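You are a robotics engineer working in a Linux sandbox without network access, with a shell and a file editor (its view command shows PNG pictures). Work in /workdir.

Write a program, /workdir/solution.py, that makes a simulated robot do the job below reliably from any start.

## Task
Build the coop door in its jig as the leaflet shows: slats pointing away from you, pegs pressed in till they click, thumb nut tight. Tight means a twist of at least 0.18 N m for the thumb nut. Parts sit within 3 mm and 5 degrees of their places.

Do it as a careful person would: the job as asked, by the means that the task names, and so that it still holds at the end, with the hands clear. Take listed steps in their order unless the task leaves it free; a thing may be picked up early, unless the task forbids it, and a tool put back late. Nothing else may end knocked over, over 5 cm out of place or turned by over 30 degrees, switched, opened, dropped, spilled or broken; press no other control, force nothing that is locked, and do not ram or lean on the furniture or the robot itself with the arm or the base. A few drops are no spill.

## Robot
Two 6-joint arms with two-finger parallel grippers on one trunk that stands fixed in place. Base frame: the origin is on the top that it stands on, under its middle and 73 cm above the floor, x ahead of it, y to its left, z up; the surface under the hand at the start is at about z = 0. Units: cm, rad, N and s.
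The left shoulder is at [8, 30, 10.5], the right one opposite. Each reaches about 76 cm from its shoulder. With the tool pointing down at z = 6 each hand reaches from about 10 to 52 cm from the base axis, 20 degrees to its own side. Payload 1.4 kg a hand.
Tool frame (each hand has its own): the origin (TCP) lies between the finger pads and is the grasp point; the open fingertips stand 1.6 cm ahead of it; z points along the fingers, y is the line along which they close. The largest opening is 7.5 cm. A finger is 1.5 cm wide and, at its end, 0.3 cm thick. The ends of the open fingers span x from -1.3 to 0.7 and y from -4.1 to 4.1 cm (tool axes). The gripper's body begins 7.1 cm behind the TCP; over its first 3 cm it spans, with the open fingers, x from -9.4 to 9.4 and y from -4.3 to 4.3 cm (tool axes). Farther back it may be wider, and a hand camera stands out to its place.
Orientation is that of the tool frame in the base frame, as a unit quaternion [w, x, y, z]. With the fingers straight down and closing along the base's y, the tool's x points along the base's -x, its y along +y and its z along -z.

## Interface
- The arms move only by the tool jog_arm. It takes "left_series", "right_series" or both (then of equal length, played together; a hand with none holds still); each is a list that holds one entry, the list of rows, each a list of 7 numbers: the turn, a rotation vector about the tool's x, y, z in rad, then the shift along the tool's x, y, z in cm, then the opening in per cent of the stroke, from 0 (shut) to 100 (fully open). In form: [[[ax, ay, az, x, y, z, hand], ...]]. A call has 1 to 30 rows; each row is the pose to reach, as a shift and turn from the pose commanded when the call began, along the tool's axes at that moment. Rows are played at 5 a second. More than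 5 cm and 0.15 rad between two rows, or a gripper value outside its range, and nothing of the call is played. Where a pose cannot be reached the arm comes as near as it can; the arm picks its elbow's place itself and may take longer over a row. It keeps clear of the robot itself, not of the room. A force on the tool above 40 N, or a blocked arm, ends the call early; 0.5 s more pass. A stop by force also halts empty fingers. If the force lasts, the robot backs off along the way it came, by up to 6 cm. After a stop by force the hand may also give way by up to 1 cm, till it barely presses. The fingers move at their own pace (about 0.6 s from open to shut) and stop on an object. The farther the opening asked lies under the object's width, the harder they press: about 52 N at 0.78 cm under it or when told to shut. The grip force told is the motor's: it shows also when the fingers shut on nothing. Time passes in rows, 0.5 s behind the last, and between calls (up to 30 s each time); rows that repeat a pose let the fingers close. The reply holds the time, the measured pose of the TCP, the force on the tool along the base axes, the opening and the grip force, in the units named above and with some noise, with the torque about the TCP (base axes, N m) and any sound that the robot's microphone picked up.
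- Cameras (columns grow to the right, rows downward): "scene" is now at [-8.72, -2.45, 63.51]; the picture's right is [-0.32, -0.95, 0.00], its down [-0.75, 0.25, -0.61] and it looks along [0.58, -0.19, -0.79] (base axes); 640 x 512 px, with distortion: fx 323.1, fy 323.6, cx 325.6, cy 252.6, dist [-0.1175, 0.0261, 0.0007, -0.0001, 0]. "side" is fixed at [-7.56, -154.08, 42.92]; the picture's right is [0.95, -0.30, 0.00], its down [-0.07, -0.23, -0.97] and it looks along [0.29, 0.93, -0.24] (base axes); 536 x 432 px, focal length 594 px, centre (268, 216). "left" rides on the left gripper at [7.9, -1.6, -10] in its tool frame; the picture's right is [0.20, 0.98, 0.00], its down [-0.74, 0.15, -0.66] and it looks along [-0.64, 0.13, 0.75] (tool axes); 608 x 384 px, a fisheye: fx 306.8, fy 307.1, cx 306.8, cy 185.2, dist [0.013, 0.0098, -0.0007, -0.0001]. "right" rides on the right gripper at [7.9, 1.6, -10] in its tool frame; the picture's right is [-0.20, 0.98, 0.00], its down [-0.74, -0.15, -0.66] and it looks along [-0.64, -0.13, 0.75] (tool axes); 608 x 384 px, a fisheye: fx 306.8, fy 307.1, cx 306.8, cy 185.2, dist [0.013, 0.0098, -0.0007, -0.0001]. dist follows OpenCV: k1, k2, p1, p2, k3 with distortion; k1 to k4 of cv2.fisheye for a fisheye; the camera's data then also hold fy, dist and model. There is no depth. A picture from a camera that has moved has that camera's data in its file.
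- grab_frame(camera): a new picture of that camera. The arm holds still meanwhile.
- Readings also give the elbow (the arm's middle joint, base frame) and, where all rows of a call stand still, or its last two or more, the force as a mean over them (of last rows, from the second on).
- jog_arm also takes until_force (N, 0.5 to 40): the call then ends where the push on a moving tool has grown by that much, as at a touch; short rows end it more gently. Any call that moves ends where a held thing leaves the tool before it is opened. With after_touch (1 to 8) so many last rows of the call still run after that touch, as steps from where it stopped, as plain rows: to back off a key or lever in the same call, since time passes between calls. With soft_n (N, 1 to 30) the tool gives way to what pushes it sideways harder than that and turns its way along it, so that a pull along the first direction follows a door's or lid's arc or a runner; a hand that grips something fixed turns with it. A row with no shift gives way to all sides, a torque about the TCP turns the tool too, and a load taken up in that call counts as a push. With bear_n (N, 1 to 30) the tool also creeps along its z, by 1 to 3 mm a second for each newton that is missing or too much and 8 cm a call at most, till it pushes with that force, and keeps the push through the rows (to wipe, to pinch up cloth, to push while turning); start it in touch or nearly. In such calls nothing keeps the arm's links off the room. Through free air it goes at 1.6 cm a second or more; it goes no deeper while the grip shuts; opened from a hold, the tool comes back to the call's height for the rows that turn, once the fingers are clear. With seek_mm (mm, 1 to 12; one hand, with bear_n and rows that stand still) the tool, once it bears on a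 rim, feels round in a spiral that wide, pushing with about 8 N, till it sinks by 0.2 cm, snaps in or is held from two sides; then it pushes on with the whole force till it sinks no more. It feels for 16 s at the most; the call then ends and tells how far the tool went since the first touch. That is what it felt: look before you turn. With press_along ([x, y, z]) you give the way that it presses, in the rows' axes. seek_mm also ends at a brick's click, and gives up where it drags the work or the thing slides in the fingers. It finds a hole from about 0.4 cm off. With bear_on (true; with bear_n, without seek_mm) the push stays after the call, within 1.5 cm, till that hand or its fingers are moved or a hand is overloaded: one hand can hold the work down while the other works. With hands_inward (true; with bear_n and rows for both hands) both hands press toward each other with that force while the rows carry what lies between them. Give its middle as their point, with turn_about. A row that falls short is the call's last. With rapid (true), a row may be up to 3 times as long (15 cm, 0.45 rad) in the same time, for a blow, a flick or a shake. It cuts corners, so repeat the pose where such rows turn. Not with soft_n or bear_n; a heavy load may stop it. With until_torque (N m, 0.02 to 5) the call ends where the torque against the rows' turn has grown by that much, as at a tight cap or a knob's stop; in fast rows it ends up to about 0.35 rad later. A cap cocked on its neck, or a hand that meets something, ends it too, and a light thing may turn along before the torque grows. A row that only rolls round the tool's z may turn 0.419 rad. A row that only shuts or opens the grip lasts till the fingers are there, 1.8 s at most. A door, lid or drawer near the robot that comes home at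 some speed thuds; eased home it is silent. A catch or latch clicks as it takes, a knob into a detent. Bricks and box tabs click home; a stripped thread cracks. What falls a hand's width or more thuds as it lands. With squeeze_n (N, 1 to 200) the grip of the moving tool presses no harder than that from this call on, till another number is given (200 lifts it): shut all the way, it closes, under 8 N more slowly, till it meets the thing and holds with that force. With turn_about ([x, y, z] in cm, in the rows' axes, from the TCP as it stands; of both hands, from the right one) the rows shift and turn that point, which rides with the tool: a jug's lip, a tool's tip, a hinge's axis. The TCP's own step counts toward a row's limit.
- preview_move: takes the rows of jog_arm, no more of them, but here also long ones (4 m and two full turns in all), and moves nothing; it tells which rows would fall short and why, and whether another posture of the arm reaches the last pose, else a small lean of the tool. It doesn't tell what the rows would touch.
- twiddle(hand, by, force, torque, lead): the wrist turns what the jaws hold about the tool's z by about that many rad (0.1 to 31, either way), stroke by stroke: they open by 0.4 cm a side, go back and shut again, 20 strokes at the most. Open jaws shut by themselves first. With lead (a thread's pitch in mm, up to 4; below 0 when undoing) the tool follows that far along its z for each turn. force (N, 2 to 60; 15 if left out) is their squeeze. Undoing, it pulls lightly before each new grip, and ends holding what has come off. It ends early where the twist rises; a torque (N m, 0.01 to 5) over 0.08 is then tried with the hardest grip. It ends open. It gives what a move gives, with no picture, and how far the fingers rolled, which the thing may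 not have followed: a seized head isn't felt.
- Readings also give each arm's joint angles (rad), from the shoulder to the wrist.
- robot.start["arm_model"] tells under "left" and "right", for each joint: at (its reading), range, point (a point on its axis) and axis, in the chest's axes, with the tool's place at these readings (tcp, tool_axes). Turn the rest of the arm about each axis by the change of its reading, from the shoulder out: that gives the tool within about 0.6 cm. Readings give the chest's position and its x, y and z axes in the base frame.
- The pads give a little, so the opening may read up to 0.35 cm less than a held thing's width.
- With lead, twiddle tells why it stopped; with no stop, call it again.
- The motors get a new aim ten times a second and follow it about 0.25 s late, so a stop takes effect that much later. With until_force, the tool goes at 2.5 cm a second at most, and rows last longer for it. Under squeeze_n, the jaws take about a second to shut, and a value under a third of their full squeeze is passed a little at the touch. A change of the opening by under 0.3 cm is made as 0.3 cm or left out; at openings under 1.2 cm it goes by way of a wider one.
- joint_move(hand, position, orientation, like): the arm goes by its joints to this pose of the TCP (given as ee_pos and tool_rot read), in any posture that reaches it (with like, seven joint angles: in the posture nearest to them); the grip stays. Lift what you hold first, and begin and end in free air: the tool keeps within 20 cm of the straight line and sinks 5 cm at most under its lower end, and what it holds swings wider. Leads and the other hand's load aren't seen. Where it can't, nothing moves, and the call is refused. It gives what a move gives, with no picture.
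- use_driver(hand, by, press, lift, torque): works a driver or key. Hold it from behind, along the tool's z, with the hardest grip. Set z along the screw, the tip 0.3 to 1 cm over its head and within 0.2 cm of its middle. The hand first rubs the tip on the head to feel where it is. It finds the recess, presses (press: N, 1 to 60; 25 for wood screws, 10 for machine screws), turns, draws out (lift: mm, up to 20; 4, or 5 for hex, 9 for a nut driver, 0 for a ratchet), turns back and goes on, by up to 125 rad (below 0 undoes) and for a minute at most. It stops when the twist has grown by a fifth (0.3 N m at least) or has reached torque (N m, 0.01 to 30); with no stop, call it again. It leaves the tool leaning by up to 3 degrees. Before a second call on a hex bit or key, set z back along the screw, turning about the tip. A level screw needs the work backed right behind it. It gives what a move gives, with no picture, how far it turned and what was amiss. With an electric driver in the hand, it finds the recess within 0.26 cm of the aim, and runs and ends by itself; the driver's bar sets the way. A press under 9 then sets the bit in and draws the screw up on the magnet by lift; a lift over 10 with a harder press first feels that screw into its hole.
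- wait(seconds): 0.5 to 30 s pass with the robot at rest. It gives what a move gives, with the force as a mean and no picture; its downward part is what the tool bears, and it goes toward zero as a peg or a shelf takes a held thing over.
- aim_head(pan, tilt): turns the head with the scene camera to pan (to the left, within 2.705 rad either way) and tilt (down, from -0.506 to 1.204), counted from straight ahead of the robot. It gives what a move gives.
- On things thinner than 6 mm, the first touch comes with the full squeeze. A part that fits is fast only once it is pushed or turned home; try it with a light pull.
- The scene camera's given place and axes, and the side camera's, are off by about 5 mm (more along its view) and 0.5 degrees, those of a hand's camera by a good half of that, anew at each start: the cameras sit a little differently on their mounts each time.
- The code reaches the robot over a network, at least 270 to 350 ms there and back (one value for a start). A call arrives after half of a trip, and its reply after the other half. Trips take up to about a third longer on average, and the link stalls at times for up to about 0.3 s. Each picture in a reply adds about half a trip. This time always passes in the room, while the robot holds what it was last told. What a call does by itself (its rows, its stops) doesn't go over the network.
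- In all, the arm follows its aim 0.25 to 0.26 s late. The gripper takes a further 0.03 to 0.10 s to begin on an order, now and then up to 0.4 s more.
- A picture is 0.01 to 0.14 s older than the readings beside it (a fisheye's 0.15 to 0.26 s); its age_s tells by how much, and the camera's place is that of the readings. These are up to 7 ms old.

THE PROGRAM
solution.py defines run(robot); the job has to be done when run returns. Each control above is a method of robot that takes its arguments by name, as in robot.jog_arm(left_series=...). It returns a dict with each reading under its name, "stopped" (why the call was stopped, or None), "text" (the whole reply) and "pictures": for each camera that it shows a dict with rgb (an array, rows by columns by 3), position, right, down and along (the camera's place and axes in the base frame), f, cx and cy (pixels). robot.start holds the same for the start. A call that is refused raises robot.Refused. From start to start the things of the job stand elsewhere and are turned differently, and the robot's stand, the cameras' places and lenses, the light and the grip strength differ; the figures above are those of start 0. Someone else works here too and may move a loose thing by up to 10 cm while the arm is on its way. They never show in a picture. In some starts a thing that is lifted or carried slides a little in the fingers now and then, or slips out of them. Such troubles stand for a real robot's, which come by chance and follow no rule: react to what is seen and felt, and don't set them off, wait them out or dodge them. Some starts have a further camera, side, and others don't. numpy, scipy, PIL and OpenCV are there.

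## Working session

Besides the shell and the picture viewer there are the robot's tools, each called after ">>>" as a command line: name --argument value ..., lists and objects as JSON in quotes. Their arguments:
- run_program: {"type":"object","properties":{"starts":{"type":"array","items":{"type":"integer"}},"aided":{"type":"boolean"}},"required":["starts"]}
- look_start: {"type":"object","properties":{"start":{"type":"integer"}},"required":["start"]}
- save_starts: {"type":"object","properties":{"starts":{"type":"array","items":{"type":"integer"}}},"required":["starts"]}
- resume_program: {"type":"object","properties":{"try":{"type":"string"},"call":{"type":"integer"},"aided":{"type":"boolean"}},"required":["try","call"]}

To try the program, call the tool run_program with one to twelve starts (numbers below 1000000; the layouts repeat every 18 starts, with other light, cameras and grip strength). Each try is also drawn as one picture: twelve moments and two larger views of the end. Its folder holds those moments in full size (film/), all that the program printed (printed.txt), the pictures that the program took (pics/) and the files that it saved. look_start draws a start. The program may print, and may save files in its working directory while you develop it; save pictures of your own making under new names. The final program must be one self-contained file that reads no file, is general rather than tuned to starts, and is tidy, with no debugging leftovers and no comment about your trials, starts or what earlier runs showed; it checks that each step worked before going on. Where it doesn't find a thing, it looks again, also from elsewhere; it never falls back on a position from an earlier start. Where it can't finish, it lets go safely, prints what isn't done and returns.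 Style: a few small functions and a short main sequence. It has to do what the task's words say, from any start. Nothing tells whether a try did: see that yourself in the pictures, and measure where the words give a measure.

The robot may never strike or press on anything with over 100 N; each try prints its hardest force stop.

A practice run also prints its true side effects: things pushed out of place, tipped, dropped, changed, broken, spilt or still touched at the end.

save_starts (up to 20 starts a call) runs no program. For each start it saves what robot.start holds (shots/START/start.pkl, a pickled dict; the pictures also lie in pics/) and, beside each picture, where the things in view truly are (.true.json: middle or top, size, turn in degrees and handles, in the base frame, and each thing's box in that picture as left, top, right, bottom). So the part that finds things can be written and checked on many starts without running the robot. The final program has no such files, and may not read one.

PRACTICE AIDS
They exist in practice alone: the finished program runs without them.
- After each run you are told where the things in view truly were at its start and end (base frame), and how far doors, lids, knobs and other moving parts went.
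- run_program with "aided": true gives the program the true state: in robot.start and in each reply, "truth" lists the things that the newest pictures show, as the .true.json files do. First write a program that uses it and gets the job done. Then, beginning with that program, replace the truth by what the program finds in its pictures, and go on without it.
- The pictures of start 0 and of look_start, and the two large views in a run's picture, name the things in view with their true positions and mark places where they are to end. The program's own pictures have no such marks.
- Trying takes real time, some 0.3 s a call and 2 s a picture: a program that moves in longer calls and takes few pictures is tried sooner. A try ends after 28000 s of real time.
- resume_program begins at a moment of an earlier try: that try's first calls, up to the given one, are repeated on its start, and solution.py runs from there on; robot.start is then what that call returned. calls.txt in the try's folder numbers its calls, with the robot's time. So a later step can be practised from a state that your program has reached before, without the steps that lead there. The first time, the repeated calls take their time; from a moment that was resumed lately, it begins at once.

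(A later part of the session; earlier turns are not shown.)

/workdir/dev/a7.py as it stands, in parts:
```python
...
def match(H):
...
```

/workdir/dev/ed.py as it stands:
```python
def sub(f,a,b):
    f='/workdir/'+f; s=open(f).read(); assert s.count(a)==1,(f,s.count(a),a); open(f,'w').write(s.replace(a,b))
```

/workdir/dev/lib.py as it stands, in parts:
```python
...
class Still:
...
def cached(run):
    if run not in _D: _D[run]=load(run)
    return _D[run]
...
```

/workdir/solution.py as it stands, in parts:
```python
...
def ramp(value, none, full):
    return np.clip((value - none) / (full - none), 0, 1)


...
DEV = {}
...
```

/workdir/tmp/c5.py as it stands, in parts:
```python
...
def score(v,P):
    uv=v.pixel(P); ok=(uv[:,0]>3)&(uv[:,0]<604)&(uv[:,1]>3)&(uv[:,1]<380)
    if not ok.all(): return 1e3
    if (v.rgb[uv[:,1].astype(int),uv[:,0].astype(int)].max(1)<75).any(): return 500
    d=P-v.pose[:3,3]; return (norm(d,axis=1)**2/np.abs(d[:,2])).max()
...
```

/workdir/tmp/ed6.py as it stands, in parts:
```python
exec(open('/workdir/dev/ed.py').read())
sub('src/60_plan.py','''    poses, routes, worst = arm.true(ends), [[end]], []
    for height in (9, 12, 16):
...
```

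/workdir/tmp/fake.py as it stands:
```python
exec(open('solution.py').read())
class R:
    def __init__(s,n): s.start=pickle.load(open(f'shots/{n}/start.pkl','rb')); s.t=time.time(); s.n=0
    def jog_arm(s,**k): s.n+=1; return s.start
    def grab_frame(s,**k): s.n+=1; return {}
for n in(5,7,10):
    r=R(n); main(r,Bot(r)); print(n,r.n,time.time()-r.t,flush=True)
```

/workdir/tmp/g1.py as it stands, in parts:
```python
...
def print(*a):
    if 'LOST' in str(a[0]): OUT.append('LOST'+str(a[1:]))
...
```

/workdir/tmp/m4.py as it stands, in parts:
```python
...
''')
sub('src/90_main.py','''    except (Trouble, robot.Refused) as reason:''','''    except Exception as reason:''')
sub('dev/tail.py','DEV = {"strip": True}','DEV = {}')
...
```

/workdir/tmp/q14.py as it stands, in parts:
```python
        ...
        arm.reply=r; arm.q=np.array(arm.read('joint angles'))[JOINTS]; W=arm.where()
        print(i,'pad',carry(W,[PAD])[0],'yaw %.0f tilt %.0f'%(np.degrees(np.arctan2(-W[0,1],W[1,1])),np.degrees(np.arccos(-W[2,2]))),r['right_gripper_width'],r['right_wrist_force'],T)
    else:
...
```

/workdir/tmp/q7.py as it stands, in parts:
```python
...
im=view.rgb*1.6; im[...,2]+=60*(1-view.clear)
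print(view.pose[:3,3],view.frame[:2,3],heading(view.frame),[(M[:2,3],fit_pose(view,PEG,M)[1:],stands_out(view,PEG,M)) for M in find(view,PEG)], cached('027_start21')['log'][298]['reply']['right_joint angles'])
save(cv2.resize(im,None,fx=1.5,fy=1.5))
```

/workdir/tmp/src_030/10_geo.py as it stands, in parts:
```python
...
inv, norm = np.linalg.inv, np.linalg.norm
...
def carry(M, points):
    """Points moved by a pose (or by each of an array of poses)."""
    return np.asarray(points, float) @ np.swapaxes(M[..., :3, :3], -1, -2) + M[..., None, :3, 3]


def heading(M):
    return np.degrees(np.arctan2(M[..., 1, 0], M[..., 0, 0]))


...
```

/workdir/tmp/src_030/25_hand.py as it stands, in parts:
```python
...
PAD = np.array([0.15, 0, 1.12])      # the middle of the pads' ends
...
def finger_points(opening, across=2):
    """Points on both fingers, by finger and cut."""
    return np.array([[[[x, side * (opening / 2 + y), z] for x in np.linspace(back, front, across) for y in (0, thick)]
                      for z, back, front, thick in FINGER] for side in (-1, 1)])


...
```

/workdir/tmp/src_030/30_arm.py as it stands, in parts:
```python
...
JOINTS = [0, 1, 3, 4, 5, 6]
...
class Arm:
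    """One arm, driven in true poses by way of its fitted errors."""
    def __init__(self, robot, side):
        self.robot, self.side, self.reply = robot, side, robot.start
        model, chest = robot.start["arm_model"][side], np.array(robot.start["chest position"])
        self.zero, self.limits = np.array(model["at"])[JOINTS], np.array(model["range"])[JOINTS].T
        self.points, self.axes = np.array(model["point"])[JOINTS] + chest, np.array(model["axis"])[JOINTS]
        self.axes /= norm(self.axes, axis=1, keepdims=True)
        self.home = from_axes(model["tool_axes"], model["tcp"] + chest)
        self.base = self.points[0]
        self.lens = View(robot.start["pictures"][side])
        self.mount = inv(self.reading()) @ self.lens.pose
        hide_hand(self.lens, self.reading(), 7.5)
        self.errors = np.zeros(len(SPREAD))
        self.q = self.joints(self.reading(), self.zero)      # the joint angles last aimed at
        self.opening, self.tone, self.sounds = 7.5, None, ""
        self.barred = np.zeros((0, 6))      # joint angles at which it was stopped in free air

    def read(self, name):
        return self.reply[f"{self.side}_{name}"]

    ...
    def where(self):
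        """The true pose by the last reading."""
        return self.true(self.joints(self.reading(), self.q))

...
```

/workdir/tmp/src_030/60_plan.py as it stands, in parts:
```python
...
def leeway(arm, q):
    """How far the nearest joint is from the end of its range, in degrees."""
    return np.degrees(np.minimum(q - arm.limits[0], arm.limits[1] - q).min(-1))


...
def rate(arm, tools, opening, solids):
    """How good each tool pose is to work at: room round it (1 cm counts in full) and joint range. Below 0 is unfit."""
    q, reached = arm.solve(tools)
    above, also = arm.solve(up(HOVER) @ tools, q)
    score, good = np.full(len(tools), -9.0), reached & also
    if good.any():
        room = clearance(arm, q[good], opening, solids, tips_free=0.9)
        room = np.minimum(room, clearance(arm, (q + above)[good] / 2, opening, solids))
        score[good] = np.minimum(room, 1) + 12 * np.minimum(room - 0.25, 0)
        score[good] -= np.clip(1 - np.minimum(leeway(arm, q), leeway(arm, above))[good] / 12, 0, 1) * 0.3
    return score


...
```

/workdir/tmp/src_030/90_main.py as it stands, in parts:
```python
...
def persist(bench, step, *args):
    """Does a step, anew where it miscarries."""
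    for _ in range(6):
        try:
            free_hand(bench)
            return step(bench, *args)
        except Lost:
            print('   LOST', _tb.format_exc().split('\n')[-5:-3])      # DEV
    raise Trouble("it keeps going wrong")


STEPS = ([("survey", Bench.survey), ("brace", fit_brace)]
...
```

```bash
cd /workdir && export OMP_NUM_THREADS=1 && cat > tmp/t3.py <<'E'
exec(open('/workdir/dev/lib.py').read())
def show(run,call,side='right'):
    D=cached(run); S=D['extra']['states']; st=S[min(S)]
    print('==',run,call); out=[]; W0=None
    for i in range(call-5,call+5):
        e=D['log'][i-1]; r=e['reply']
        if e['name']=='grab_frame': out.append((i,r.get('truth') or [])); continue
        if i>call: continue
        side='left' if 'left_series' in e['args'] else 'right'
        arm=Arm(Still(D['start']),side); arm.errors=st['arms'][side=='left']['errors']; arm.reply=r; arm.q=np.array(arm.read('joint angles'))[JOINTS]
        W=arm.where()
        if i==call-1: W0=carry(W,[PAD])[0]
        if i>=call-2: print(i,side,len(e['args'][side+'_series'][0]),'pad',carry(W,[PAD])[0],'yaw %.0f tilt %.0f'%(heading(W)+180,np.degrees(np.arccos(-W[2,2]))),arm.read('wrist_force'),arm.read('gripper_width'),r['stopped'])
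    for i,T in out: print('   ',i,[(t['name'][-4:],t['centre'],t['yaw']) for t in T if norm(np.array(t['centre'])[:2]-W0[:2])<(12 if 'slat' in t['name'] else 7)])
for run,call in (('030_start36',510),('030_start41',313),('030_start41',363),('030_start41',379),('030_start41',474),('030_start45',213),('030_start45',258),('030_start48',429),('030_start49',116)): show(run,call)
E
python3 tmp/t3.py
```

```text
== 030_start36 510
508 right 15 pad [ 28.17 -37.96   3.8 ] yaw 352 tilt 1 [5.0, -2.5, 1.2] 1.43 None
509 right 22 pad [ 27.71 -37.85   1.29] yaw 352 tilt 1 [0.6, -0.5, 25.2] 1.43 None
510 right 5 pad [ 28.65 -38.2    3.16] yaw 352 tilt 1 [-0.9, 0.1, -3.6] 1.43 None
    507 [(' peg', [28.1, -38.7, 0.7], -8.0)]
    512 [(' peg', [28.1, -38.7, 0.7], -8.0)]
== 030_start41 313
311 right 8 pad [ 12.9  -57.35   4.1 ] yaw 279 tilt 41 [0.3, -4.1, 1.9] 3.9 None
312 right 22 pad [ 12.84 -57.01   0.61] yaw 279 tilt 40 [-2.4, 7.6, 16.3] 3.87 None
313 right 5 pad [ 13.15 -58.05   4.55] yaw 278 tilt 43 [-0.3, 0.1, -3.2] 3.9 None
    310 [(' peg', [10.6, -52.9, 0.7], 89.0), (' peg', [12.8, -59.1, 0.7], -82.0)]
    315 [(' peg', [10.6, -52.9, 0.7], 89.0), (' peg', [12.8, -59.1, 0.7], -82.0)]
== 030_start41 363
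361 right 8 pad [ 28.73 -43.47   4.15] yaw 354 tilt 41 [1.8, 0.0, 2.5] 3.89 None
362 right 22 pad [ 28.62 -43.17   0.69] yaw 354 tilt 41 [-6.5, 4.6, 10.0] 3.86 None
363 right 5 pad [ 29.25 -43.81   4.3 ] yaw 356 tilt 43 [0.9, -0.7, -3.8] 3.89 None
    360 [(' peg', [29.8, -44.0, 0.6], 75.0)]
    365 [(' peg', [29.8, -44.0, 0.6], 75.0)]
== 030_start41 379
377 right 8 pad [ 28.79 -43.35   4.1 ] yaw 329 tilt 41 [1.9, -2.1, 1.5] 3.87 None
378 right 22 pad [ 28.48 -43.15   0.62] yaw 330 tilt 40 [-9.4, 4.6, 14.1] 3.86 None
379 right 5 pad [ 29.59 -43.74   4.43] yaw 330 tilt 43 [-0.9, -1.4, -3.6] 3.87 None
    376 [(' peg', [29.7, -44.4, 0.7], 49.0)]
    381 [(' peg', [29.7, -44.4, 0.7], 49.0)]
== 030_start41 474
472 right 8 pad [ 16.66 -47.6    4.14] yaw 275 tilt 41 [1.9, -1.0, 2.7] 3.9 None
473 right 22 pad [ 16.36 -47.41   0.71] yaw 275 tilt 41 [-0.1, 5.0, 9.7] 3.87 None
474 right 5 pad [ 17.15 -48.24   4.37] yaw 273 tilt 43 [0.7, 0.6, -3.5] 3.9 None
    471 [(' peg', [16.5, -49.3, 0.7], 4.0)]
    476 [(' peg', [16.5, -49.3, 0.7], 4.0)]
== 030_start45 213
211 left 1 pad [37.51 33.48  4.5 ] yaw 345 tilt 0 [1.4, 0.6, 1.6] 7.49 None
212 left 22 pad [37.22 33.36  1.37] yaw 345 tilt 1 [-4.0, 0.2, 10.2] 7.49 None
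213 left 5 pad [37.92 33.47  3.63] yaw 345 tilt 1 [1.0, 0.3, -3.3] 7.49 None
    209 [('slat', [37.5, 33.4, 0.6], 75.0)]
    216 [('slat', [29.5, 29.9, 0.6], 74.0)]
== 030_start45 258
256 right 8 pad [ 14.33 -52.86   4.08] yaw 268 tilt 41 [0.7, -2.7, 1.3] 3.89 None
257 right 22 pad [ 14.08 -52.75   0.64] yaw 268 tilt 41 [0.0, 10.3, 16.1] 3.86 None
258 right 5 pad [ 14.69 -53.57   4.3 ] yaw 266 tilt 43 [-0.2, -0.9, -3.8] 3.89 None
    255 [(' peg', [14.8, -54.7, 0.7], -94.0)]
    260 [(' peg', [14.8, -54.7, 0.7], -94.0)]
== 030_start48 429
427 right 3 pad [  3.03 -43.65   3.91] yaw 330 tilt 0 [0.7, -2.0, 1.0] 3.9 None
428 right 22 pad [  3.02 -43.66   1.85] yaw 330 tilt 0 [-0.1, 0.3, 2.1] 3.9 None
429 right 3 pad [  3.27 -44.     3.84] yaw 330 tilt 0 [-0.2, 0.5, -2.9] 3.9 None
    424 [(' peg', [3.8, -43.6, 0.7], 150.0)]
    431 [(' peg', [3.8, -43.6, 0.7], 150.0)]
== 030_start49 116
114 right 17 pad [32.56  4.4   4.43] yaw 358 tilt 14 [1.6, 3.4, 2.5] 7.1 None
115 right 22 pad [32.53  4.26  1.49] yaw 359 tilt 14 [1.2, 1.0, 12.5] 7.08 None
116 right 5 pad [33.    4.92  3.97] yaw 359 tilt 15 [-2.8, -3.9, -1.9] 7.1 None
    113 [('slat', [36.8, 4.1, 0.6], -92.0)]
    119 [('slat', [30.9, 6.6, 0.6], -91.0)]
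```

```bash
cd /workdir && export OMP_NUM_THREADS=1 && cat > tmp/t4.py <<'E'
exec(open('/workdir/dev/lib.py').read())
import re
for run in sorted(os.path.basename(p) for p in glob.glob('runs/030_*')):
    if '46' in run: continue
    D=cached(run); S=D['extra']['states']; st=S[min(S)]
    arm=Arm(Still(D['start']),'right'); arm.errors=st['arms'][0]['errors']
    lines=open(f'runs/{run}/out.txt').read().split('\n'); print('==',run)
    for l in lines:
        m=re.match(r'\[(\d+)\]\s+(take peg|LOST.*1160)',l)
        if not m: continue
        c=int(m[1]); i=c-2 if 'take' in l else c-1
        e=D['log'][i-1]
        if 'right_series' not in e['args']: continue
        arm.reply=e['reply']; arm.q=np.array(arm.read('joint angles'))[JOINTS]; W=arm.where(); tilt=np.degrees(np.arccos(-W[2,2]))
        if tilt<36: continue
        prev=D['log'][i-2]['reply']; P=np.array(prev['right_ee_pos']) if 'right_ee_pos' in prev else None
        F=W[:3,:3].T@np.array(arm.read('wrist_force')); 
        low=carry(W,finger_points(3.9).reshape(-1,3))[:,2].min()
        print(c,'OK  ' if 'take' in l else 'LOST',len(e['args']['right_series'][0]),carry(W,[PAD])[0],'low %.2f'%low,'yaw %3.0f tilt %.1f'%(heading(W)+180,tilt),'F',np.array(arm.read('wrist_force')),'T',W[:3,:3].T@np.array(arm.read('ft_torque')),arm.q)
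E
python3 tmp/t4.py
```

```text
== 030_start36
249 OK   22 [ 37.67 -51.47   0.86] low 0.14 yaw 346 tilt 41.8 F [0.4 0.3 0.6] T [0.01 0.01 0.01] [-0.74  0.09  2.28  0.03  1.26 -0.31]
280 OK   22 [  6.2  -48.26   0.76] low 0.02 yaw 339 tilt 41.9 F [2.  3.4 4.4] T [ 0.09  0.06 -0.01] [-2.06 -0.23  2.49  0.91  0.85 -1.66]
312 OK   22 [ 41.29 -71.47   0.67] low -0.06 yaw   5 tilt 41.9 F [ 4.6 -8.9  2. ] T [0.03 0.11 0.07] [-1.04  0.88  1.03  0.78  0.93 -0.92]
355 OK   22 [ 17.25 -64.21   0.74] low 0.01 yaw 350 tilt 42.1 F [ 2.   0.7 -1.6] T [-0.01  0.01 -0.01] [-1.52  0.27  1.99  0.59  0.87 -1.19]
399 OK   22 [ 15.66 -49.34   0.85] low 0.11 yaw   5 tilt 41.9 F [ 0.2  3.1 -1.3] T [ 0.03  0.05 -0.  ] [-1.55 -0.14  2.42  0.82  0.84 -1.58]
441 OK   22 [ 36.56 -58.92   0.76] low 0.03 yaw 279 tilt 42.0 F [-0.1 -0.4  1.5] T [ 0.06  0.06 -0.07] [-0.65  0.29  2.02  0.19  2.07  0.69]
481 OK   22 [ 14.32 -65.77   0.69] low -0.03 yaw  13 tilt 41.8 F [-0.9 -1.3  1.2] T [-0.08 -0.06  0.06] [-1.6   0.55  1.58  1.15  0.87 -1.83]
531 OK   22 [ 26.69 -42.85   0.74] low -0.00 yaw  26 tilt 41.9 F [-0.6 -0.9 -1.8] T [ 0.02  0.03 -0.04] [-0.96 -0.17  2.47  0.61  0.86 -1.26]
== 030_start37
242 OK   22 [ 40.5  -61.39   0.78] low 0.06 yaw 248 tilt 41.7 F [-5.5  1.  -0.2] T [-0.05 -0.01  0.02] [-0.58  0.71  1.34  0.89  2.28  1.25]
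275 OK   19 [ 50.04 -59.72   0.72] low -0.01 yaw 330 tilt 41.7 F [ 2.9 -2.7  1.2] T [ 0.05 -0.04  0.02] [-0.62  0.61  1.58  0.19  1.5  -0.13]
305 OK   19 [ 45.63 -21.5    6.65] low 5.80 yaw 110 tilt 37.5 F [1.2 0.2 0.4] T [-0.01  0.02 -0.02] [ 0.54  0.62  1.44  1.19  2.19 -1.38]
337 OK   22 [ 37.1  -72.31   0.65] low -0.08 yaw  14 tilt 41.8 F [  4.1 -10.9   0.8] T [-0.03  0.01  0.03] [-1.1   0.98  0.83  1.09  0.86 -1.32]
380 OK   22 [ 36.85 -47.85   0.7 ] low -0.03 yaw 328 tilt 41.7 F [ 0.   1.4 -2.1] T [ 0.02  0.02 -0.03] [-0.54  0.    2.4  -0.02  1.58 -0.04]
425 OK   22 [ 41.23 -47.7    0.75] low 0.02 yaw  60 tilt 41.8 F [-2.4  2.4 -1.1] T [ 0.05  0.02 -0.05] [-0.69  0.63  1.47  1.16  0.84 -1.85]
464 OK   22 [ 41.21 -53.23   0.77] low 0.04 yaw 250 tilt 41.7 F [-2.   0.5 -2.1] T [0.01 0.   0.03] [-0.4   0.62  1.49  0.97  2.29  1.46]
493 OK   19 [ 60.36 -60.51   0.56] low -0.17 yaw 352 tilt 43.9 F [ 9.4 -6.   2.2] T [-0.02  0.07  0.08] [-0.59  1.03  0.84  0.52  1.26 -0.38]
517 OK   22 [ 40.   -49.54   0.76] low 0.03 yaw 330 tilt 42.1 F [ 0.2  0.3 -1.1] T [ 0.01 -0.06 -0.01] [-0.54  0.13  2.27 -0.02  1.56 -0.07]
561 OK   22 [ 36.86 -50.48   0.8 ] low 0.07 yaw 234 tilt 42.0 F [-3.4  0.7 -1.1] T [-0.02  0.03  0.02] [-0.39  0.58  1.55  1.2   2.27  1.85]
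== 030_start40
271 OK   22 [ 32.74 -40.85   0.7 ] low -0.04 yaw  24 tilt 42.0 F [ 1.  -3.1  0.4] T [-0.02  0.01  0.  ] [-0.67 -0.12  2.46  0.4   0.95 -0.97]
303 OK   19 [ 39.82 -58.24   0.71] low -0.02 yaw 313 tilt 42.0 F [ 0.4 -0.1  0.8] T [ 0.06 -0.    0.04] [-0.68  0.26  2.1   0.02  1.68  0.09]
345 OK   22 [ 41.14 -47.34   0.75] low 0.02 yaw   8 tilt 42.0 F [-0.9  1.2 -1.5] T [-0.02 -0.   -0.02] [-0.62  0.17  2.19  0.19  1.1  -0.63]
387 OK   22 [ 39.26 -51.71   0.78] low 0.05 yaw 239 tilt 41.8 F [-4.1  1.2  0. ] T [-0.06  0.02  0.01] [-0.37  0.59  1.54  1.13  2.32  1.77]
430 OK   22 [ 20.4  -46.21   0.73] low 0.01 yaw  19 tilt 41.7 F [0.5 3.4 0.1] T [-0.03  0.05 -0.03] [-1.28 -0.13  2.44  0.87  0.86 -1.65]
472 OK   22 [ 45.69 -45.52   0.75] low 0.02 yaw  67 tilt 41.7 F [-1.5  2.1 -2.5] T [-0.    0.01 -0.03] [-0.57  0.72  1.33  1.24  0.87 -1.81]
516 OK   22 [ 10.87 -50.87   0.87] low 0.14 yaw 243 tilt 42.1 F [ 2.8 -2.   1. ] T [-0.01  0.04  0.03] [-1.04 -0.51  2.71  0.44  2.18  0.83]
560 OK   22 [ 15.17 -58.96   0.72] low -0.01 yaw 327 tilt 41.9 F [-0.2  2.3 -0.3] T [ 0.01 -0.01  0.02] [-1.51 -0.08  2.42  0.29  1.01 -0.81]
== 030_start41
247 OK   22 [ 57.18 -40.26   0.79] low 0.07 yaw  64 tilt 41.8 F [ 8.2 -3.9  0.9] T [-0.01  0.03  0.05] [-0.37  1.02  0.78  1.25  0.86 -1.44]
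283 OK   22 [ 19.64 -49.89   0.85] low 0.11 yaw 229 tilt 41.9 F [-0.9  0.4 -0.5] T [ 0.02  0.02 -0.01] [-0.64 -0.03  2.35  0.86  2.33  1.7 ]
313 LOST 22 [ 12.84 -57.01   0.61] low -0.12 yaw 279 tilt 40.4 F [-2.4  7.6 16.3] T [-0.36  0.22  0.  ] [-1.31 -0.34  2.67  0.08  1.67  0.1 ]
319 OK   22 [ 16.54 -63.58   0.81] low 0.08 yaw 264 tilt 42.0 F [ 1.1 -2.7 -0.3] T [-0.    0.07  0.  ] [-1.17 -0.01  2.4   0.04  1.92  0.41]
363 LOST 22 [ 28.62 -43.17   0.69] low -0.08 yaw 354 tilt 41.2 F [-6.5  4.6 10. ] T [0.31 0.08 0.01] [-0.76 -0.37  2.67  0.23  1.15 -0.51]
379 LOST 22 [ 28.48 -43.15   0.62] low -0.11 yaw 330 tilt 40.4 F [-9.4  4.6 14.1] T [-0.31  0.18  0.01] [-0.57 -0.47  2.74  0.14  1.56 -0.01]
396 OK   22 [ 29.15 -44.72   0.81] low 0.07 yaw  30 tilt 41.6 F [ 0.2 -0.1 -2.6] T [ 0.03 -0.   -0.07] [-0.9  -0.02  2.34  0.68  0.87 -1.36]
474 LOST 22 [ 16.36 -47.41   0.71] low -0.05 yaw 275 tilt 41.0 F [-0.1  5.   9.7] T [-0.19  0.17 -0.01] [-0.8  -0.69  2.8   0.42  2.04  0.58]
492 OK   19 [ 15.79 -49.28   0.8 ] low 0.04 yaw 360 tilt 42.1 F [-1.1 -0.6 -1.5] T [ 0.01 -0.01 -0.03] [-1.54 -0.21  2.5   0.77  0.86 -1.48]
533 OK   22 [ 10.78 -51.03   0.76] low 0.02 yaw 215 tilt 42.1 F [-0.8  1.3  0.7] T [ 0.01  0.01 -0.01] [-0.98 -0.19  2.49  0.78  2.34  1.55]
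574 OK   22 [ 12.93 -59.17   0.84] low 0.11 yaw 319 tilt 41.9 F [ 0.  -2.9 -0.7] T [-0.04  0.    0.03] [-1.58 -0.13  2.48  0.24  1.06 -0.7 ]
614 OK   22 [ 18.05 -65.78   0.84] low 0.11 yaw  27 tilt 41.9 F [ 0.1 -5.4 -0.2] T [-0.   -0.   -0.02] [-1.47  0.66  1.43  1.35  0.93 -2.02]
== 030_start42
267 OK   22 [ 52.37 -64.81   0.77] low 0.05 yaw 339 tilt 41.9 F [-1.6  1.7  0.4] T [-0.01  0.05 -0.03] [-0.68  0.77  1.31  0.34  1.37 -0.26]
310 OK   22 [ 31.6  -45.92   0.79] low 0.06 yaw   5 tilt 41.9 F [ 0.2  0.3 -3. ] T [ 0.03 -0.04 -0.03] [-0.76 -0.14  2.49  0.24  1.05 -0.73]
358 OK   22 [ 19.93 -69.99   0.85] low 0.12 yaw   7 tilt 42.0 F [-0.5 -1.7  0. ] T [-0.    0.02  0.03] [-1.44  0.58  1.53  0.98  0.85 -1.57]
402 OK   22 [ 10.38 -51.44   0.8 ] low 0.07 yaw 352 tilt 41.9 F [-0.8  1.1 -1.5] T [-0.01 -0.   -0.04] [-1.77 -0.14  2.43  0.89  0.85 -1.68]
446 OK   22 [ 41.73 -48.1    0.8 ] low 0.07 yaw  66 tilt 42.0 F [ 3.  -3.6  0.1] T [-0.02 -0.02  0.01] [-0.67  0.66  1.42  1.26  0.87 -1.92]
500 OK   22 [ 41.2  -47.03   0.69] low -0.04 yaw   5 tilt 41.9 F [ 2.1 -1.1 -0.9] T [-0.    0.04 -0.03] [-0.58  0.15  2.21  0.14  1.16 -0.56]
541 OK   22 [ 15.17 -68.51   0.86] low 0.13 yaw   9 tilt 41.9 F [-0.7 -1.6  1. ] T [-0.03  0.07  0.04] [-1.55  0.57  1.55  1.12  0.86 -1.78]
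596 OK   19 [ 41.9  -48.1    0.73] low 0.00 yaw  67 tilt 41.9 F [ 2.3 -2.4  0.2] T [-0.01 -0.03 -0.03] [-0.66  0.68  1.39  1.29  0.88 -1.94]
== 030_start45
258 LOST 22 [ 14.08 -52.75   0.64] low -0.13 yaw 268 tilt 40.7 F [ 0.  10.3 16.1] T [-0.31  0.24  0.01] [-1.04 -0.48  2.72  0.24  1.97  0.42]
264 OK   22 [ 14.57 -59.82   0.87] low 0.13 yaw 245 tilt 42.1 F [-1.4  1.2 -0.2] T [0.01 0.05 0.02] [-1.08 -0.08  2.43  0.25  2.15  0.75]
306 OK   22 [ 38.3  -44.84   0.65] low -0.07 yaw 355 tilt 41.7 F [ 1.  -0.6  2.6] T [-0.04  0.1   0.02] [-0.55  0.01  2.39  0.04  1.28 -0.38]
347 OK   22 [ 39.48 -49.68   0.77] low 0.04 yaw 334 tilt 42.0 F [-2.8  1.9 -0.5] T [-0.03  0.   -0.02] [-0.56  0.09  2.31 -0.03  1.5  -0.11]
390 OK   22 [ 39.74 -52.13   0.76] low 0.03 yaw 231 tilt 42.1 F [-1.9  0.6 -1.7] T [ 0.02 -0.01  0.01] [-0.39  0.73  1.32  1.33  2.28  1.95]
435 OK   22 [ 13.56 -52.79   0.76] low 0.03 yaw 345 tilt 41.9 F [-0.5  0.6 -1.5] T [ 0.03 -0.03 -0.07] [-1.61 -0.2   2.48  0.62  0.88 -1.3 ]
477 OK   22 [ 15.19 -68.61   0.79] low 0.06 yaw  13 tilt 42.1 F [ 0.7  4.8 -0.9] T [-0.02  0.02  0.02] [-1.55  0.63  1.45  1.2   0.88 -1.86]
519 OK   22 [ 39.41 -51.66   0.74] low 0.01 yaw 237 tilt 41.9 F [-2.6  0.4 -1.1] T [-0.02  0.01 -0.03] [-0.37  0.64  1.46  1.2   2.3   1.83]
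575 OK   22 [ 39.04 -51.86   0.78] low 0.06 yaw 241 tilt 41.9 F [ 1.8  0.1 -0.1] T [-0.02 -0.04 -0.02] [-0.38  0.59  1.53  1.11  2.31  1.74]
== 030_start48
253 OK   22 [ 36.21 -52.66   0.74] low 0.01 yaw 259 tilt 41.7 F [1.  0.1 0.1] T [0.03 0.02 0.01] [-0.4   0.39  1.85  0.7   2.32  1.22]
283 OK   22 [ 33.   -65.73   0.73] low 0.00 yaw 241 tilt 42.0 F [-2.2  0.8 -0.3] T [-0.02 -0.04  0.01] [-0.7   0.64  1.47  0.84  2.32  1.22]
314 OK   22 [ 11.41 -67.74   0.77] low 0.05 yaw 339 tilt 41.8 F [-1.7 -4.8 -1.6] T [ 0.01  0.02 -0.02] [-1.58  0.31  1.97  0.57  0.93 -1.19]
357 OK   22 [ 12.35 -50.17   0.78] low 0.04 yaw 224 tilt 42.1 F [-2.7  1.9  0.3] T [0.   0.03 0.02] [-0.78 -0.16  2.47  0.83  2.35  1.51]
400 OK   22 [ 41.43 -47.48   0.72] low -0.00 yaw  63 tilt 42.0 F [-1.4  0.7  1.1] T [ 0.01  0.   -0.01] [-0.63  0.68  1.4   1.22  0.88 -1.87]
449 OK   22 [  6.96 -51.11   0.76] low 0.02 yaw 212 tilt 42.1 F [-1.6  0.7 -0.3] T [ 0.02  0.   -0.04] [-1.02 -0.18  2.49  0.82  2.35  1.48]
490 OK   22 [ 10.39 -59.63   0.69] low -0.04 yaw 336 tilt 42.0 F [ 0.5  1.6 -1.5] T [ 0.02 -0.   -0.06] [-1.62  0.01  2.33  0.5   0.93 -1.18]
536 OK   22 [ 36.75 -41.84   0.8 ] low 0.07 yaw  10 tilt 41.9 F [ 3.  -1.2 -2.7] T [-0.02 -0.03 -0.03] [-0.5   0.01  2.38  0.15  1.16 -0.61]
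== 030_start49
267 OK   22 [ 40.48 -49.74   0.76] low 0.03 yaw 336 tilt 41.9 F [-0.4  0.1  0.9] T [-0.    0.06 -0.02] [-0.55  0.13  2.27  0.02  1.5  -0.08]
296 OK   22 [ 53.46 -52.     0.67] low -0.06 yaw 299 tilt 41.6 F [-3.7  0.6 -1.2] T [ 0.   -0.02  0.02] [-0.32  0.65  1.49  0.42  2.07  0.62]
327 OK   22 [  8.87 -50.07   0.69] low -0.04 yaw 352 tilt 42.0 F [-2.5 -2.7  0.2] T [-0.01 -0.01  0.01] [-1.84 -0.13  2.44  0.95  0.88 -1.73]
372 OK   22 [ 23.02 -43.61   0.75] low 0.02 yaw  31 tilt 41.9 F [ 0.9 -3.2  0.5] T [0.   0.01 0.01] [-1.07 -0.12  2.43  0.87  0.87 -1.61]
416 OK   22 [ 15.91 -48.69   0.84] low 0.10 yaw 356 tilt 41.9 F [-2.7 -0.7  0.4] T [-0.03 -0.02 -0.  ] [-1.48 -0.28  2.55  0.73  0.88 -1.35]
458 OK   22 [ 41.95 -48.12   0.86] low 0.12 yaw  69 tilt 42.0 F [ 0.3 -0.1 -1.2] T [-0.01 -0.02 -0.  ] [-0.67  0.72  1.34  1.35  0.9  -1.94]
500 OK   22 [ 41.86 -48.01   0.82] low 0.08 yaw  65 tilt 42.0 F [-0.5 -0.2  0.4] T [ 0.03  0.03 -0.02] [-0.67  0.68  1.4   1.27  0.89 -1.86]
540 OK   22 [ 15.16 -68.22   0.74] low 0.01 yaw   6 tilt 42.2 F [0.  5.5 0.1] T [0.02 0.01 0.04] [-1.55  0.56  1.58  1.07  0.87 -1.66]
== 030_start51
255 OK   22 [ 19.56 -70.33   0.79] low 0.06 yaw 299 tilt 41.9 F [-0.6  3.3 -0.7] T [ 0.06 -0.05 -0.01] [-1.3   0.26  2.09  0.03  1.45 -0.16]
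299 OK   22 [ 40.72 -43.86   0.79] low 0.06 yaw  75 tilt 41.9 F [ 3.6 -3.   0.5] T [-0.    0.    0.01] [-0.62  0.64  1.47  1.31  0.92 -1.99]
341 OK   22 [ 15.74 -49.27   0.71] low -0.02 yaw   5 tilt 42.0 F [-0.5  1.3 -1.3] T [ 0.01  0.01 -0.01] [-1.52 -0.11  2.41  0.83  0.88 -1.58]
386 OK   22 [ 41.21 -43.76   0.85] low 0.13 yaw  76 tilt 42.0 F [ 3.6 -3.7  0.2] T [-0.06 -0.01  0.08] [-0.61  0.66  1.42  1.34  0.93 -2.01]
430 OK   22 [ 36.57 -59.16   0.77] low 0.04 yaw 283 tilt 41.8 F [0.3 1.9 1.8] T [-0.02  0.   -0.04] [-0.66  0.29  2.03  0.16  2.03  0.57]
474 OK   22 [ 16.61 -62.03   0.76] low 0.04 yaw  17 tilt 41.9 F [-0.6  1.3 -1.7] T [ 0.01  0.01 -0.02] [-1.5   0.45  1.72  1.12  0.9  -1.84]
515 OK   22 [ 14.37 -66.05   0.74] low 0.02 yaw  15 tilt 41.8 F [ 0.1 -5.6  0.2] T [-0.03  0.05  0.04] [-1.56  0.59  1.5   1.22  0.91 -1.87]
555 OK   22 [ 34.33 -42.02   0.74] low 0.01 yaw  27 tilt 42.1 F [ 0.7 -0.9  0.3] T [ 0.01  0.   -0.04] [-0.69  0.01  2.33  0.43  0.93 -1.02]
```

```bash
cd /workdir && export OMP_NUM_THREADS=1 && python3 - <<'E'
exec(open('/workdir/dev/lib.py').read())
for run,c in (('030_start41',312),('030_start45',257)):
    D=cached(run)
    for i in (c-1,c,c+1):
        e=D['log'][i-1]; r=e['reply']
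        print(i,r['right_ee_pos'],r['right_joint angles'],r['right_wrist_force'],r['t'],r['text'][:300].replace('\n',' | '))
        print(np.round(np.array(e['args']['right_series'][0])[[0,1,2,3,4,-1]],3))
print(D['start']['arm_model']['right']['range'])
E
```

```text
311 [12.03, -57.75, 5.6] [-1.319, -0.401, 0.0, 2.559, 0.243, 1.662, 0.101] [0.3, -4.1, 1.9] 1072.6 t: 1072.6 | left_ee_pos: [43.61, 29.79, 35.79] | left_tool_rot: [0.583, 0.002, 0.812, -0.007] | left_wrist_force: [0.4, -0.7, -0.1] | left_ft_torque: [0.0, 0.0, -0.02] | left_gripper_width: 6.1 | left_grasp_force: 0.2 | left_joint angles: [-0.002, -0.304, 0.0, 1.62, 0.581, 1.555, 0.005] | left_elbow: [0.1, 30.0, 35
[[ 0.   -0.1   0.    0.51  0.03 -0.23 51.73]
 [ 0.   -0.21  0.01  1.15  0.05 -0.38 51.73]
 [ 0.   -0.32  0.01  1.9   0.06 -0.42 51.73]
 [ 0.   -0.42  0.02  2.73  0.04 -0.37 51.73]
 [-0.   -0.53  0.03  3.64  0.02 -0.19 51.73]
 [-0.01 -0.74  0.05  5.6  -0.08  0.5  51.73]]
312 [11.94, -57.41, 2.14] [-1.314, -0.335, 0.0, 2.665, 0.079, 1.67, 0.105] [-2.4, 7.6, 16.3] 1077.8 t: 1077.8 | left_ee_pos: [43.61, 29.78, 35.79] | left_tool_rot: [0.583, 0.002, 0.813, -0.008] | left_wrist_force: [-0.1, -0.8, 0.3] | left_ft_torque: [0.04, -0.02, -0.03] | left_gripper_width: 6.1 | left_grasp_force: 0.0 | left_joint angles: [-0.002, -0.304, 0.0, 1.62, 0.581, 1.555, 0.005] | left_elbow: [0.1, 30.0,
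[[ 0.   -0.    0.    0.59 -0.01  0.64 51.73]
 [ 0.   -0.    0.    1.21 -0.02  1.25 51.73]
 [-0.   -0.    0.    1.8  -0.03  1.89 51.73]
 [-0.   -0.    0.    2.42 -0.05  2.49 51.73]
 [ 0.01  0.01  0.02  2.67 -0.08  2.52 51.73]
 [-0.   -0.    0.    2.42 -0.05  2.49 51.73]]
313 [12.28, -58.4, 6.06] [-1.312, -0.408, 0.0, 2.566, 0.201, 1.672, 0.11] [-0.3, 0.1, -3.2] 1079.7 t: 1079.7 | left_ee_pos: [43.61, 29.78, 35.79] | left_tool_rot: [0.583, 0.002, 0.813, -0.008] | left_wrist_force: [-0.2, -0.1, -0.4] | left_ft_torque: [0.01, 0.0, -0.04] | left_gripper_width: 6.1 | left_grasp_force: 0.1 | left_joint angles: [-0.002, -0.304, 0.0, 1.62, 0.581, 1.555, 0.005] | left_elbow: [0.1, 30.0, 
[[ 0.   -0.    0.   -0.69  0.03 -0.57 51.73]
 [ 0.   -0.01  0.   -1.35  0.04 -1.19 51.73]
 [ 0.   -0.01  0.01 -2.04  0.07 -1.76 51.73]
 [-0.   -0.02  0.01 -2.7   0.09 -2.37 51.73]
 [-0.   -0.02  0.01 -2.7   0.09 -2.37 51.73]
 [-0.   -0.02  0.01 -2.7   0.09 -2.37 51.73]]
256 [14.22, -53.23, 5.92] [-1.038, -0.541, 0.0, 2.606, 0.41, 1.965, 0.431] [0.7, -2.7, 1.3] 909.2 t: 909.2 | left_ee_pos: [43.45, 30.06, 35.99] | left_tool_rot: [0.578, -0.001, 0.816, 0.0] | left_wrist_force: [0.8, -1.4, -0.1] | left_ft_torque: [0.03, 0.06, 0.03] | left_gripper_width: 6.12 | left_grasp_force: 0.1 | left_joint angles: [-0.002, -0.297, 0.0, 1.595, 0.613, 1.571, 0.0] | left_elbow: [0.29, 30.01, 35
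[[ 0.01 -0.11 -0.03  0.84  0.2  -0.2  51.73]
 [ 0.02 -0.21 -0.06  1.68  0.33 -0.33 51.73]
 [ 0.02 -0.32 -0.08  2.5   0.4  -0.39 51.73]
 [ 0.01 -0.43 -0.09  3.31  0.4  -0.35 51.73]
 [ 0.   -0.53 -0.1   4.08  0.36 -0.23 51.73]
 [-0.04 -0.73 -0.1   5.5   0.14  0.29 51.73]]
257 [13.94, -53.17, 2.47] [-1.044, -0.476, 0.0, 2.719, 0.239, 1.969, 0.422] [0.0, 10.3, 16.1] 914.5 t: 914.5 | left_ee_pos: [43.45, 30.06, 35.99] | left_tool_rot: [0.578, -0.001, 0.816, 0.0] | left_wrist_force: [0.6, 0.6, -0.1] | left_ft_torque: [0.0, 0.04, 0.01] | left_gripper_width: 6.12 | left_grasp_force: 0.0 | left_joint angles: [-0.002, -0.297, 0.0, 1.595, 0.613, 1.571, 0.0] | left_elbow: [0.29, 30.01, 35.7
[[ 0.   -0.   -0.    0.6   0.01  0.65 51.73]
 [ 0.   -0.   -0.    1.21 -0.01  1.26 51.73]
 [ 0.   -0.   -0.    1.81  0.    1.91 51.73]
 [ 0.   -0.   -0.    2.43 -0.02  2.53 51.73]
 [ 0.02  0.01  0.01  2.57 -0.12  2.52 51.73]
 [ 0.   -0.   -0.    2.43 -0.02  2.53 51.73]]
258 [14.57, -53.9, 6.15] [-1.037, -0.539, 0.0, 2.615, 0.363, 1.974, 0.438] [-0.2, -0.9, -3.8] 916.4 t: 916.4 | left_ee_pos: [43.45, 30.06, 35.99] | left_tool_rot: [0.578, 0.0, 0.816, 0.0] | left_wrist_force: [0.5, -0.3, -1.1] | left_ft_torque: [0.03, 0.07, -0.02] | left_gripper_width: 6.12 | left_grasp_force: 0.1 | left_joint angles: [-0.002, -0.297, 0.0, 1.595, 0.613, 1.571, 0.0] | left_elbow: [0.29, 30.01, 35.7
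[[-0.   -0.    0.   -0.68  0.05 -0.59 51.73]
 [-0.   -0.01  0.01 -1.33  0.08 -1.21 51.73]
 [-0.   -0.01  0.01 -2.01  0.13 -1.8  51.73]
 [-0.   -0.01  0.01 -2.67  0.15 -2.43 51.73]
 [-0.   -0.01  0.01 -2.67  0.15 -2.43 51.73]
 [-0.   -0.01  0.01 -2.67  0.15 -2.43 51.73]]
[[-2.58309, 3.01942], [-1.53589, 2.05949], [0.0, 0.0], [0.03491, 3.05433], [-1.53589, 1.53589], [0.03491, 3.10669], [-2.05949, 2.05949]]
```

```bash
cd /workdir && export OMP_NUM_THREADS=1 && cat > tmp/t5.py <<'E'
exec(open('/workdir/dev/lib.py').read())
import re,collections
A=collections.defaultdict(list)
for run in sorted(os.path.basename(p) for p in glob.glob('runs/030_*')+glob.glob('runs/027_*')):
    if '46' in run: continue
    D=cached(run); step=None
    for l in open(f'runs/{run}/out.txt'):
        m=re.match(r'\[(\d+)\] STEP (\w+)',l)
        if m: step=m[2]
        m=re.match(r'\[(\d+)\]\s+(glide|press|take \w+)',l)
        if m:
            e=D['log'][int(m[1])-1]; s='left' if 'left_series' in e['args'] else 'right'
            A[step,m[2]].append(e['reply'][s+'_joint angles'][3])
for k,v in A.items(): print(k,len(v),np.percentile(v,[0,10,50,90,97,100]))
E
python3 tmp/t5.py
```

```text
('brace', 'take brace') 18 [0.79 0.81 1.89 2.31 2.35 2.39]
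('brace', 'glide') 60 [1.69 1.76 1.89 1.98 2.   2.01]
('slat', 'take slat') 100 [0.67 1.17 1.52 2.04 2.21 2.33]
('slat', 'glide') 180 [1.75 1.87 2.06 2.22 2.27 2.31]
('peg', 'take peg') 220 [0.65 1.06 1.8  2.48 2.61 2.79]
('peg', 'glide') 626 [1.24 1.4  1.87 2.39 2.42 2.44]
('peg', 'press') 825 [1.01 1.17 1.4  2.18 2.2  2.24]
('turn', 'take turn') 18 [0.67 0.82 1.34 2.2  2.49 2.61]
('turn', 'glide') 51 [1.77 1.8  1.86 1.98 2.04 2.07]
('thumb', 'take thumb') 21 [0.8  0.93 1.18 1.85 2.28 2.53]
('thumb', 'glide') 116 [1.51 1.55 1.59 1.61 1.63 1.64]
```

```bash
cd /workdir && export OMP_NUM_THREADS=1 && python3 - <<'E'
exec(open('dev/ed.py').read())
sub('src/60_plan.py','''        score[good] -= np.clip(1 - np.minimum(leeway(arm, q), leeway(arm, above))[good] / 12, 0, 1) * 0.3
''','''        score[good] -= 0.3 * ramp(np.minimum(leeway(arm, q), leeway(arm, above))[good], 12, 0) + 0.8 * ramp(q[good, 2], 2.52, 2.66)
''')
sub('src/60_plan.py','''"""How good each tool pose is to work at: room round it (1 cm counts in full) and joint range. Below 0 is unfit."""''','''"""How good each tool pose is to work at: room round it (1 cm counts in full), joint range, an open elbow. Below 0 is unfit."""''')
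sub('src/90_main.py','''            print('   LOST', _tb.format_exc().split('\\n')[-5:-3])      # DEV
''','''            print('   LOST', _tb.format_exc().split('\\n')[-5:-3])      # DEV
            continue
''')
E
cat > dev/final.sh <<'E'
#!/bin/bash
cd /workdir; cat src/[0-9]*.py | grep -v '# DEV' | python3 -c "
import sys,re
s=sys.stdin.read(); s=re.sub(r'\n{3,}(?=# ----)', '\n\n\n', s); sys.stdout.write(s.rstrip()+'\n')" > solution.py; python3 -m py_compile solution.py && wc -l solution.py
E
chmod +x dev/final.sh; dev/final.sh; grep -n "print" solution.py; cat tmp/g1.py | head -60; python3 -m pyflakes solution.py 2>&1 | head
```

```text
1544 solution.py
670:    """Rough poses at which the kind's footprint matches its colour in the view from above."""
1533:            print("An arm couldn't be drawn back all the way.")
1543:        print(f"Not done: {', '.join(step[0] for step in steps)} ({reason}).")
# dry run of the steps: kinematic fake, vision stubbed with the truth
exec(open('/workdir/tmp/p1.py').read().split("if __name__")[0]); exec(open('/workdir/dev/fake.py').read().split("if __name__")[0])
import traceback as _tb
_print=print; OUT=[]
def print(*a):
    if 'LOST' in str(a[0]): OUT.append('LOST'+str(a[1:]))
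class F2(Fake):
    def jog_arm(s,**k):
        r=Fake.jog_arm(s,**k); s.calls+=1; r['heard']='snap'
        for h in s.M:
            if h+'_series' in k: r[h+'_gripper_width']=max(k[h+'_series'][0][-1][6]*.075,s.w)
        return r
    def aim_head(s,**k): pass
    w=0; calls=0
def screw_down(arm,place): regrip(arm,place,-90.)
def setup(n):
    r=F2(n,globals()); b=Bench(r); b.find_jig(); T=alltruth(n)
    b.fixed=[(flat(37,-19) if M is b.frame else M,c) for M,c in b.fixed]; b.frame=flat(37,-19)
    b.things=[Thing(k,M) for k in KINDS for M in tposes(T,k)]
    for a in b.arms: a.tone=np.float32([0,.15,.25])
    def notice(view,kinds): return list(b.things)
    b.notice=notice; b.inspect=lambda kind,g: g[0]; return r,b
_pick=pick
def pick(bench,thing,plan):
    OUT.append(thing.kind.name[:2]+('' if plan.spot is None else plan.arm.side[0].upper())+'%.1f'%plan.score+('' if plan.score>0.2 else '[%.0f %.0f %.0f g%.0f l%.0f t%.0f]'%(*thing.pose[:2,3],heading(thing.pose),np.degrees(np.arctan2(-plan.grip[0,1],plan.grip[1,1])),np.degrees(np.arcsin(plan.grip[2,1])),np.degrees(np.arccos(-plan.grip[2,2])))))
    bench.robot.w=span(thing.kind,plan.grip)-.1; return _pick(bench,thing,plan)
def measure_hold(bench,*a): bench.held.seen=True
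def find_hole(view,M,*a): return M[:3,3]
_press=press
def press(*a): _press(*a); return 0.0
_bs=best_seat
def best_seat(bench,seats,h=0):
    s=_bs(bench,seats,h); v=rate(bench.held.arm,bench.held.tool_for(up(h)@s[None]),bench.held.width+1,bench.solids())[0]
    if v<0.3: OUT.append('seat%.1f'%v)
    return s
_route=route; HS=[]
def route(arm,end,solids,cargo):
    w=_route(arm,end,solids,cargo)
    if len(cargo): HS.append('%d/%.0f'%(len(w),arm.true(np.array(arm.rows(w,1.2)))[:,2,3].max()))
    return w
if __name__=='__main__':
  for n in map(int,sys.argv[1:]):
    r,b=setup(n); t=time.time(); OUT.clear()
    try:
        for st in STEPS[1:]: persist(b,*st[1:])
        stand_clear(b)
    except Trouble as e: OUT.append(repr(e))
    _print(n,r.calls,'%.0fs'%(time.time()-t),' '.join(OUT),'\n   ',' '.join(HS),flush=True); HS.clear()
python3.13: No module named pyflakes
```

```bash
cd /workdir && export OMP_NUM_THREADS=1 && (timeout 560 python3 tmp/g1.py 0 1 2 3 4 5 6 7 8 > tmp/g1a.txt 2>&1 & timeout 560 python3 tmp/g1.py 9 10 11 12 13 14 15 16 17 > tmp/g1b.txt 2>&1; wait); grep -hv '^   ' tmp/g1a.txt tmp/g1b.txt | cut -c1-330
```

```text
0 358 46s br1.0 sl1.0 sl0.9 slL0.9 sl1.0 slL0.9 sl1.0 pe1.0 pe0.8 pe0.3 pe0.9 peR0.9 pe1.0 peR0.9 pe1.0 peR0.9 pe0.9 peR-0.5[28 -39 -8 g-90 l0 t0] pe1.0 tu1.0 thR0.9 th1.0 
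1 360 46s br1.0 sl1.0 sl1.0 slL0.9 sl1.0 slL0.9 sl1.0 pe0.9 pe0.9 pe1.0 peR0.9 pe0.9 peR0.6 pe0.9 peR0.7 pe0.8 peR0.8 pe0.9 peR0.2 pe0.8 tu1.0 th1.0 
2 378 70s br1.0 sl1.0 sl1.0 slL0.9 sl1.0 slL0.5 sl1.0 pe0.9 pe0.9 peR0.9 pe0.9 peR0.9 pe0.9 peR0.9 pe0.9 peR0.9 pe0.9 peR-0.5[19 -36 -105 g-0 l0 t0] pe0.9 peR-0.7[18 -26 -134 g-160 l0 t30] pe0.9 tu1.0 thR0.9 th1.0 
3 405 98s br1.0 sl1.0 sl0.9 slL1.0 sl1.0 slL0.9 sl1.0 peR0.8 pe0.9 peR0.9 pe1.0 peR0.9 pe0.8 peR0.9 pe0.9 peR0.5 pe0.9 peR0.9 pe0.9 peR0.0[19 -35 -116 g-0 l0 t0] pe0.9 peR0.2 pe0.9 tu1.0 th0.7 
4 423 66s br1.0 slR0.9 sl1.0 slL0.9 sl1.0 slL0.9 sl1.0 slL0.9 sl1.0 pe0.9 peR0.9 pe1.0 peR0.9 pe0.9 peR0.9 pe0.9 peR0.9 pe0.9 peR0.7 pe0.8 peR0.9 pe1.0 peR0.9 pe1.0 tuR0.9 tu1.0 thR0.9 th1.0 
5 371 47s br1.0 sl1.0 sl0.8 slL1.0 sl1.0 slL0.9 sl1.0 pe0.8 pe1.0 pe0.9 peR0.9 pe0.9 peR0.9 pe1.0 peR0.9 pe1.0 peR0.9 pe1.0 peR0.9 pe0.9 tu1.0 thR0.9 th1.0 
6 407 74s br1.0 sl0.3 slL1.0 sl1.0 slL0.9 sl1.0 slL0.9 sl1.0 pe0.7 peR0.9 pe0.9 peR0.9 pe1.0 peR0.8 pe0.8 peR0.8 pe0.9 peR0.8 pe0.9 peR0.6 pe0.9 peR0.7 pe0.8 tu0.8 th1.0 
7 388 72s br1.0 sl1.0 sl0.8 slL0.9 sl1.0 slL0.9 sl1.0 peR0.9 pe1.0 peR0.9 pe0.9 peR0.8 pe0.9 peR0.9 pe1.0 peR0.9 pe1.0 peR0.8 pe1.0 peR0.8 pe0.9 peR0.2[28 -38 -56 g-0 l0 t0] pe1.0 tu1.0 th1.0 
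9 390 52s br1.0 sl1.0 sl1.0 slL0.9 sl1.0 slL0.9 sl1.0 pe0.9 peR0.9 pe0.9 peR0.9 pe0.9 peR0.9 pe0.9 peR0.9 pe1.0 peR0.9 pe0.9 peR0.8 pe0.9 peR0.5 pe0.9 tuR0.9 tu1.0 th0.9 
10 402 76s br1.0 sl1.0 sl1.0 slL0.9 sl1.0 slL0.9 sl1.0 peR0.9 pe0.9 peR0.9 pe0.9 peR0.9 pe1.0 peR0.9 pe0.9 peR0.9 pe0.9 peR0.9 pe0.9 peR0.7 pe0.9 peR0.9 pe0.9 tu0.8 th0.7 
11 378 59s br1.0 sl1.0 sl1.0 slL0.9 sl1.0 slL0.9 sl1.0 pe0.9 pe0.3 peR0.9 pe0.8 peR0.9 pe0.9 peR0.5 pe1.0 peR0.9 pe0.9 peR0.9 pe0.9 peR-0.4[42 -39 -7 g-90 l0 t0] pe1.0 tu1.0 thR0.9 th1.0 
12 370 52s br1.0 sl1.0 sl0.8 slL0.9 sl1.0 slL0.9 sl1.0 pe0.8 pe0.8 pe1.0 peR0.9 pe1.0 peR0.8 pe0.9 peR0.9 pe0.9 peR0.9 pe0.9 peR0.2[37 -39 -1 g-0 l0 t0] pe0.9 tu1.0 thR0.9 th1.0 
13 380 52s br1.0 sl1.0 slL0.9 sl1.0 slL1.0 sl1.0 slL0.9 sl1.0 pe0.9 pe0.5 pe1.0 peR0.9 pe0.9 peR0.4 pe1.0 peR0.8 pe0.7 peR0.8 pe0.9 peR0.7 pe0.9 tuR0.9 tu1.0 th1.0 
14 381 52s br1.0 sl1.0 sl1.0 slL1.0 sl1.0 slL0.9 sl1.0 pe0.9 pe0.5 peR0.9 pe0.9 peR0.9 pe1.0 peR0.9 pe1.0 peR0.5 pe0.8 peR0.3 pe0.9 pe0.3 tu1.0 thR0.9 th1.0 
15 401 74s br1.0 sl0.7 slR1.0 sl1.0 slL0.9 sl1.0 slL0.9 sl1.0 pe0.9 peR0.9 pe0.9 peR0.9 pe0.9 peR0.8 pe0.8 peR0.8 pe1.0 peR0.9 pe0.9 peR0.8 pe0.9 peR0.2 pe1.0 tu1.0 thR0.9 th1.0 
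16 357 48s br1.0 sl1.0 sl1.0 slL0.9 sl1.0 slL0.9 sl1.0 pe0.3 pe0.9 pe1.0 peR0.5 pe0.8 peR0.9 pe0.9 peR0.9 pe0.9 peR0.5 pe1.0 peR0.2[14 -24 -5 g-0 l-20 t20] pe1.0 tu1.0 th0.9 
17 371 44s br1.0 sl1.0 sl0.7 slL0.9 sl1.0 slL0.9 sl1.0 pe1.0 pe0.8 pe0.9 peR0.7 pe1.0 peR0.9 pe0.9 peR0.9 pe0.9 peR0.9 pe1.0 peR0.6 pe0.9 tuR0.2[55 -70 -134 g90 l0 t44] tu1.0 th0.9 
```

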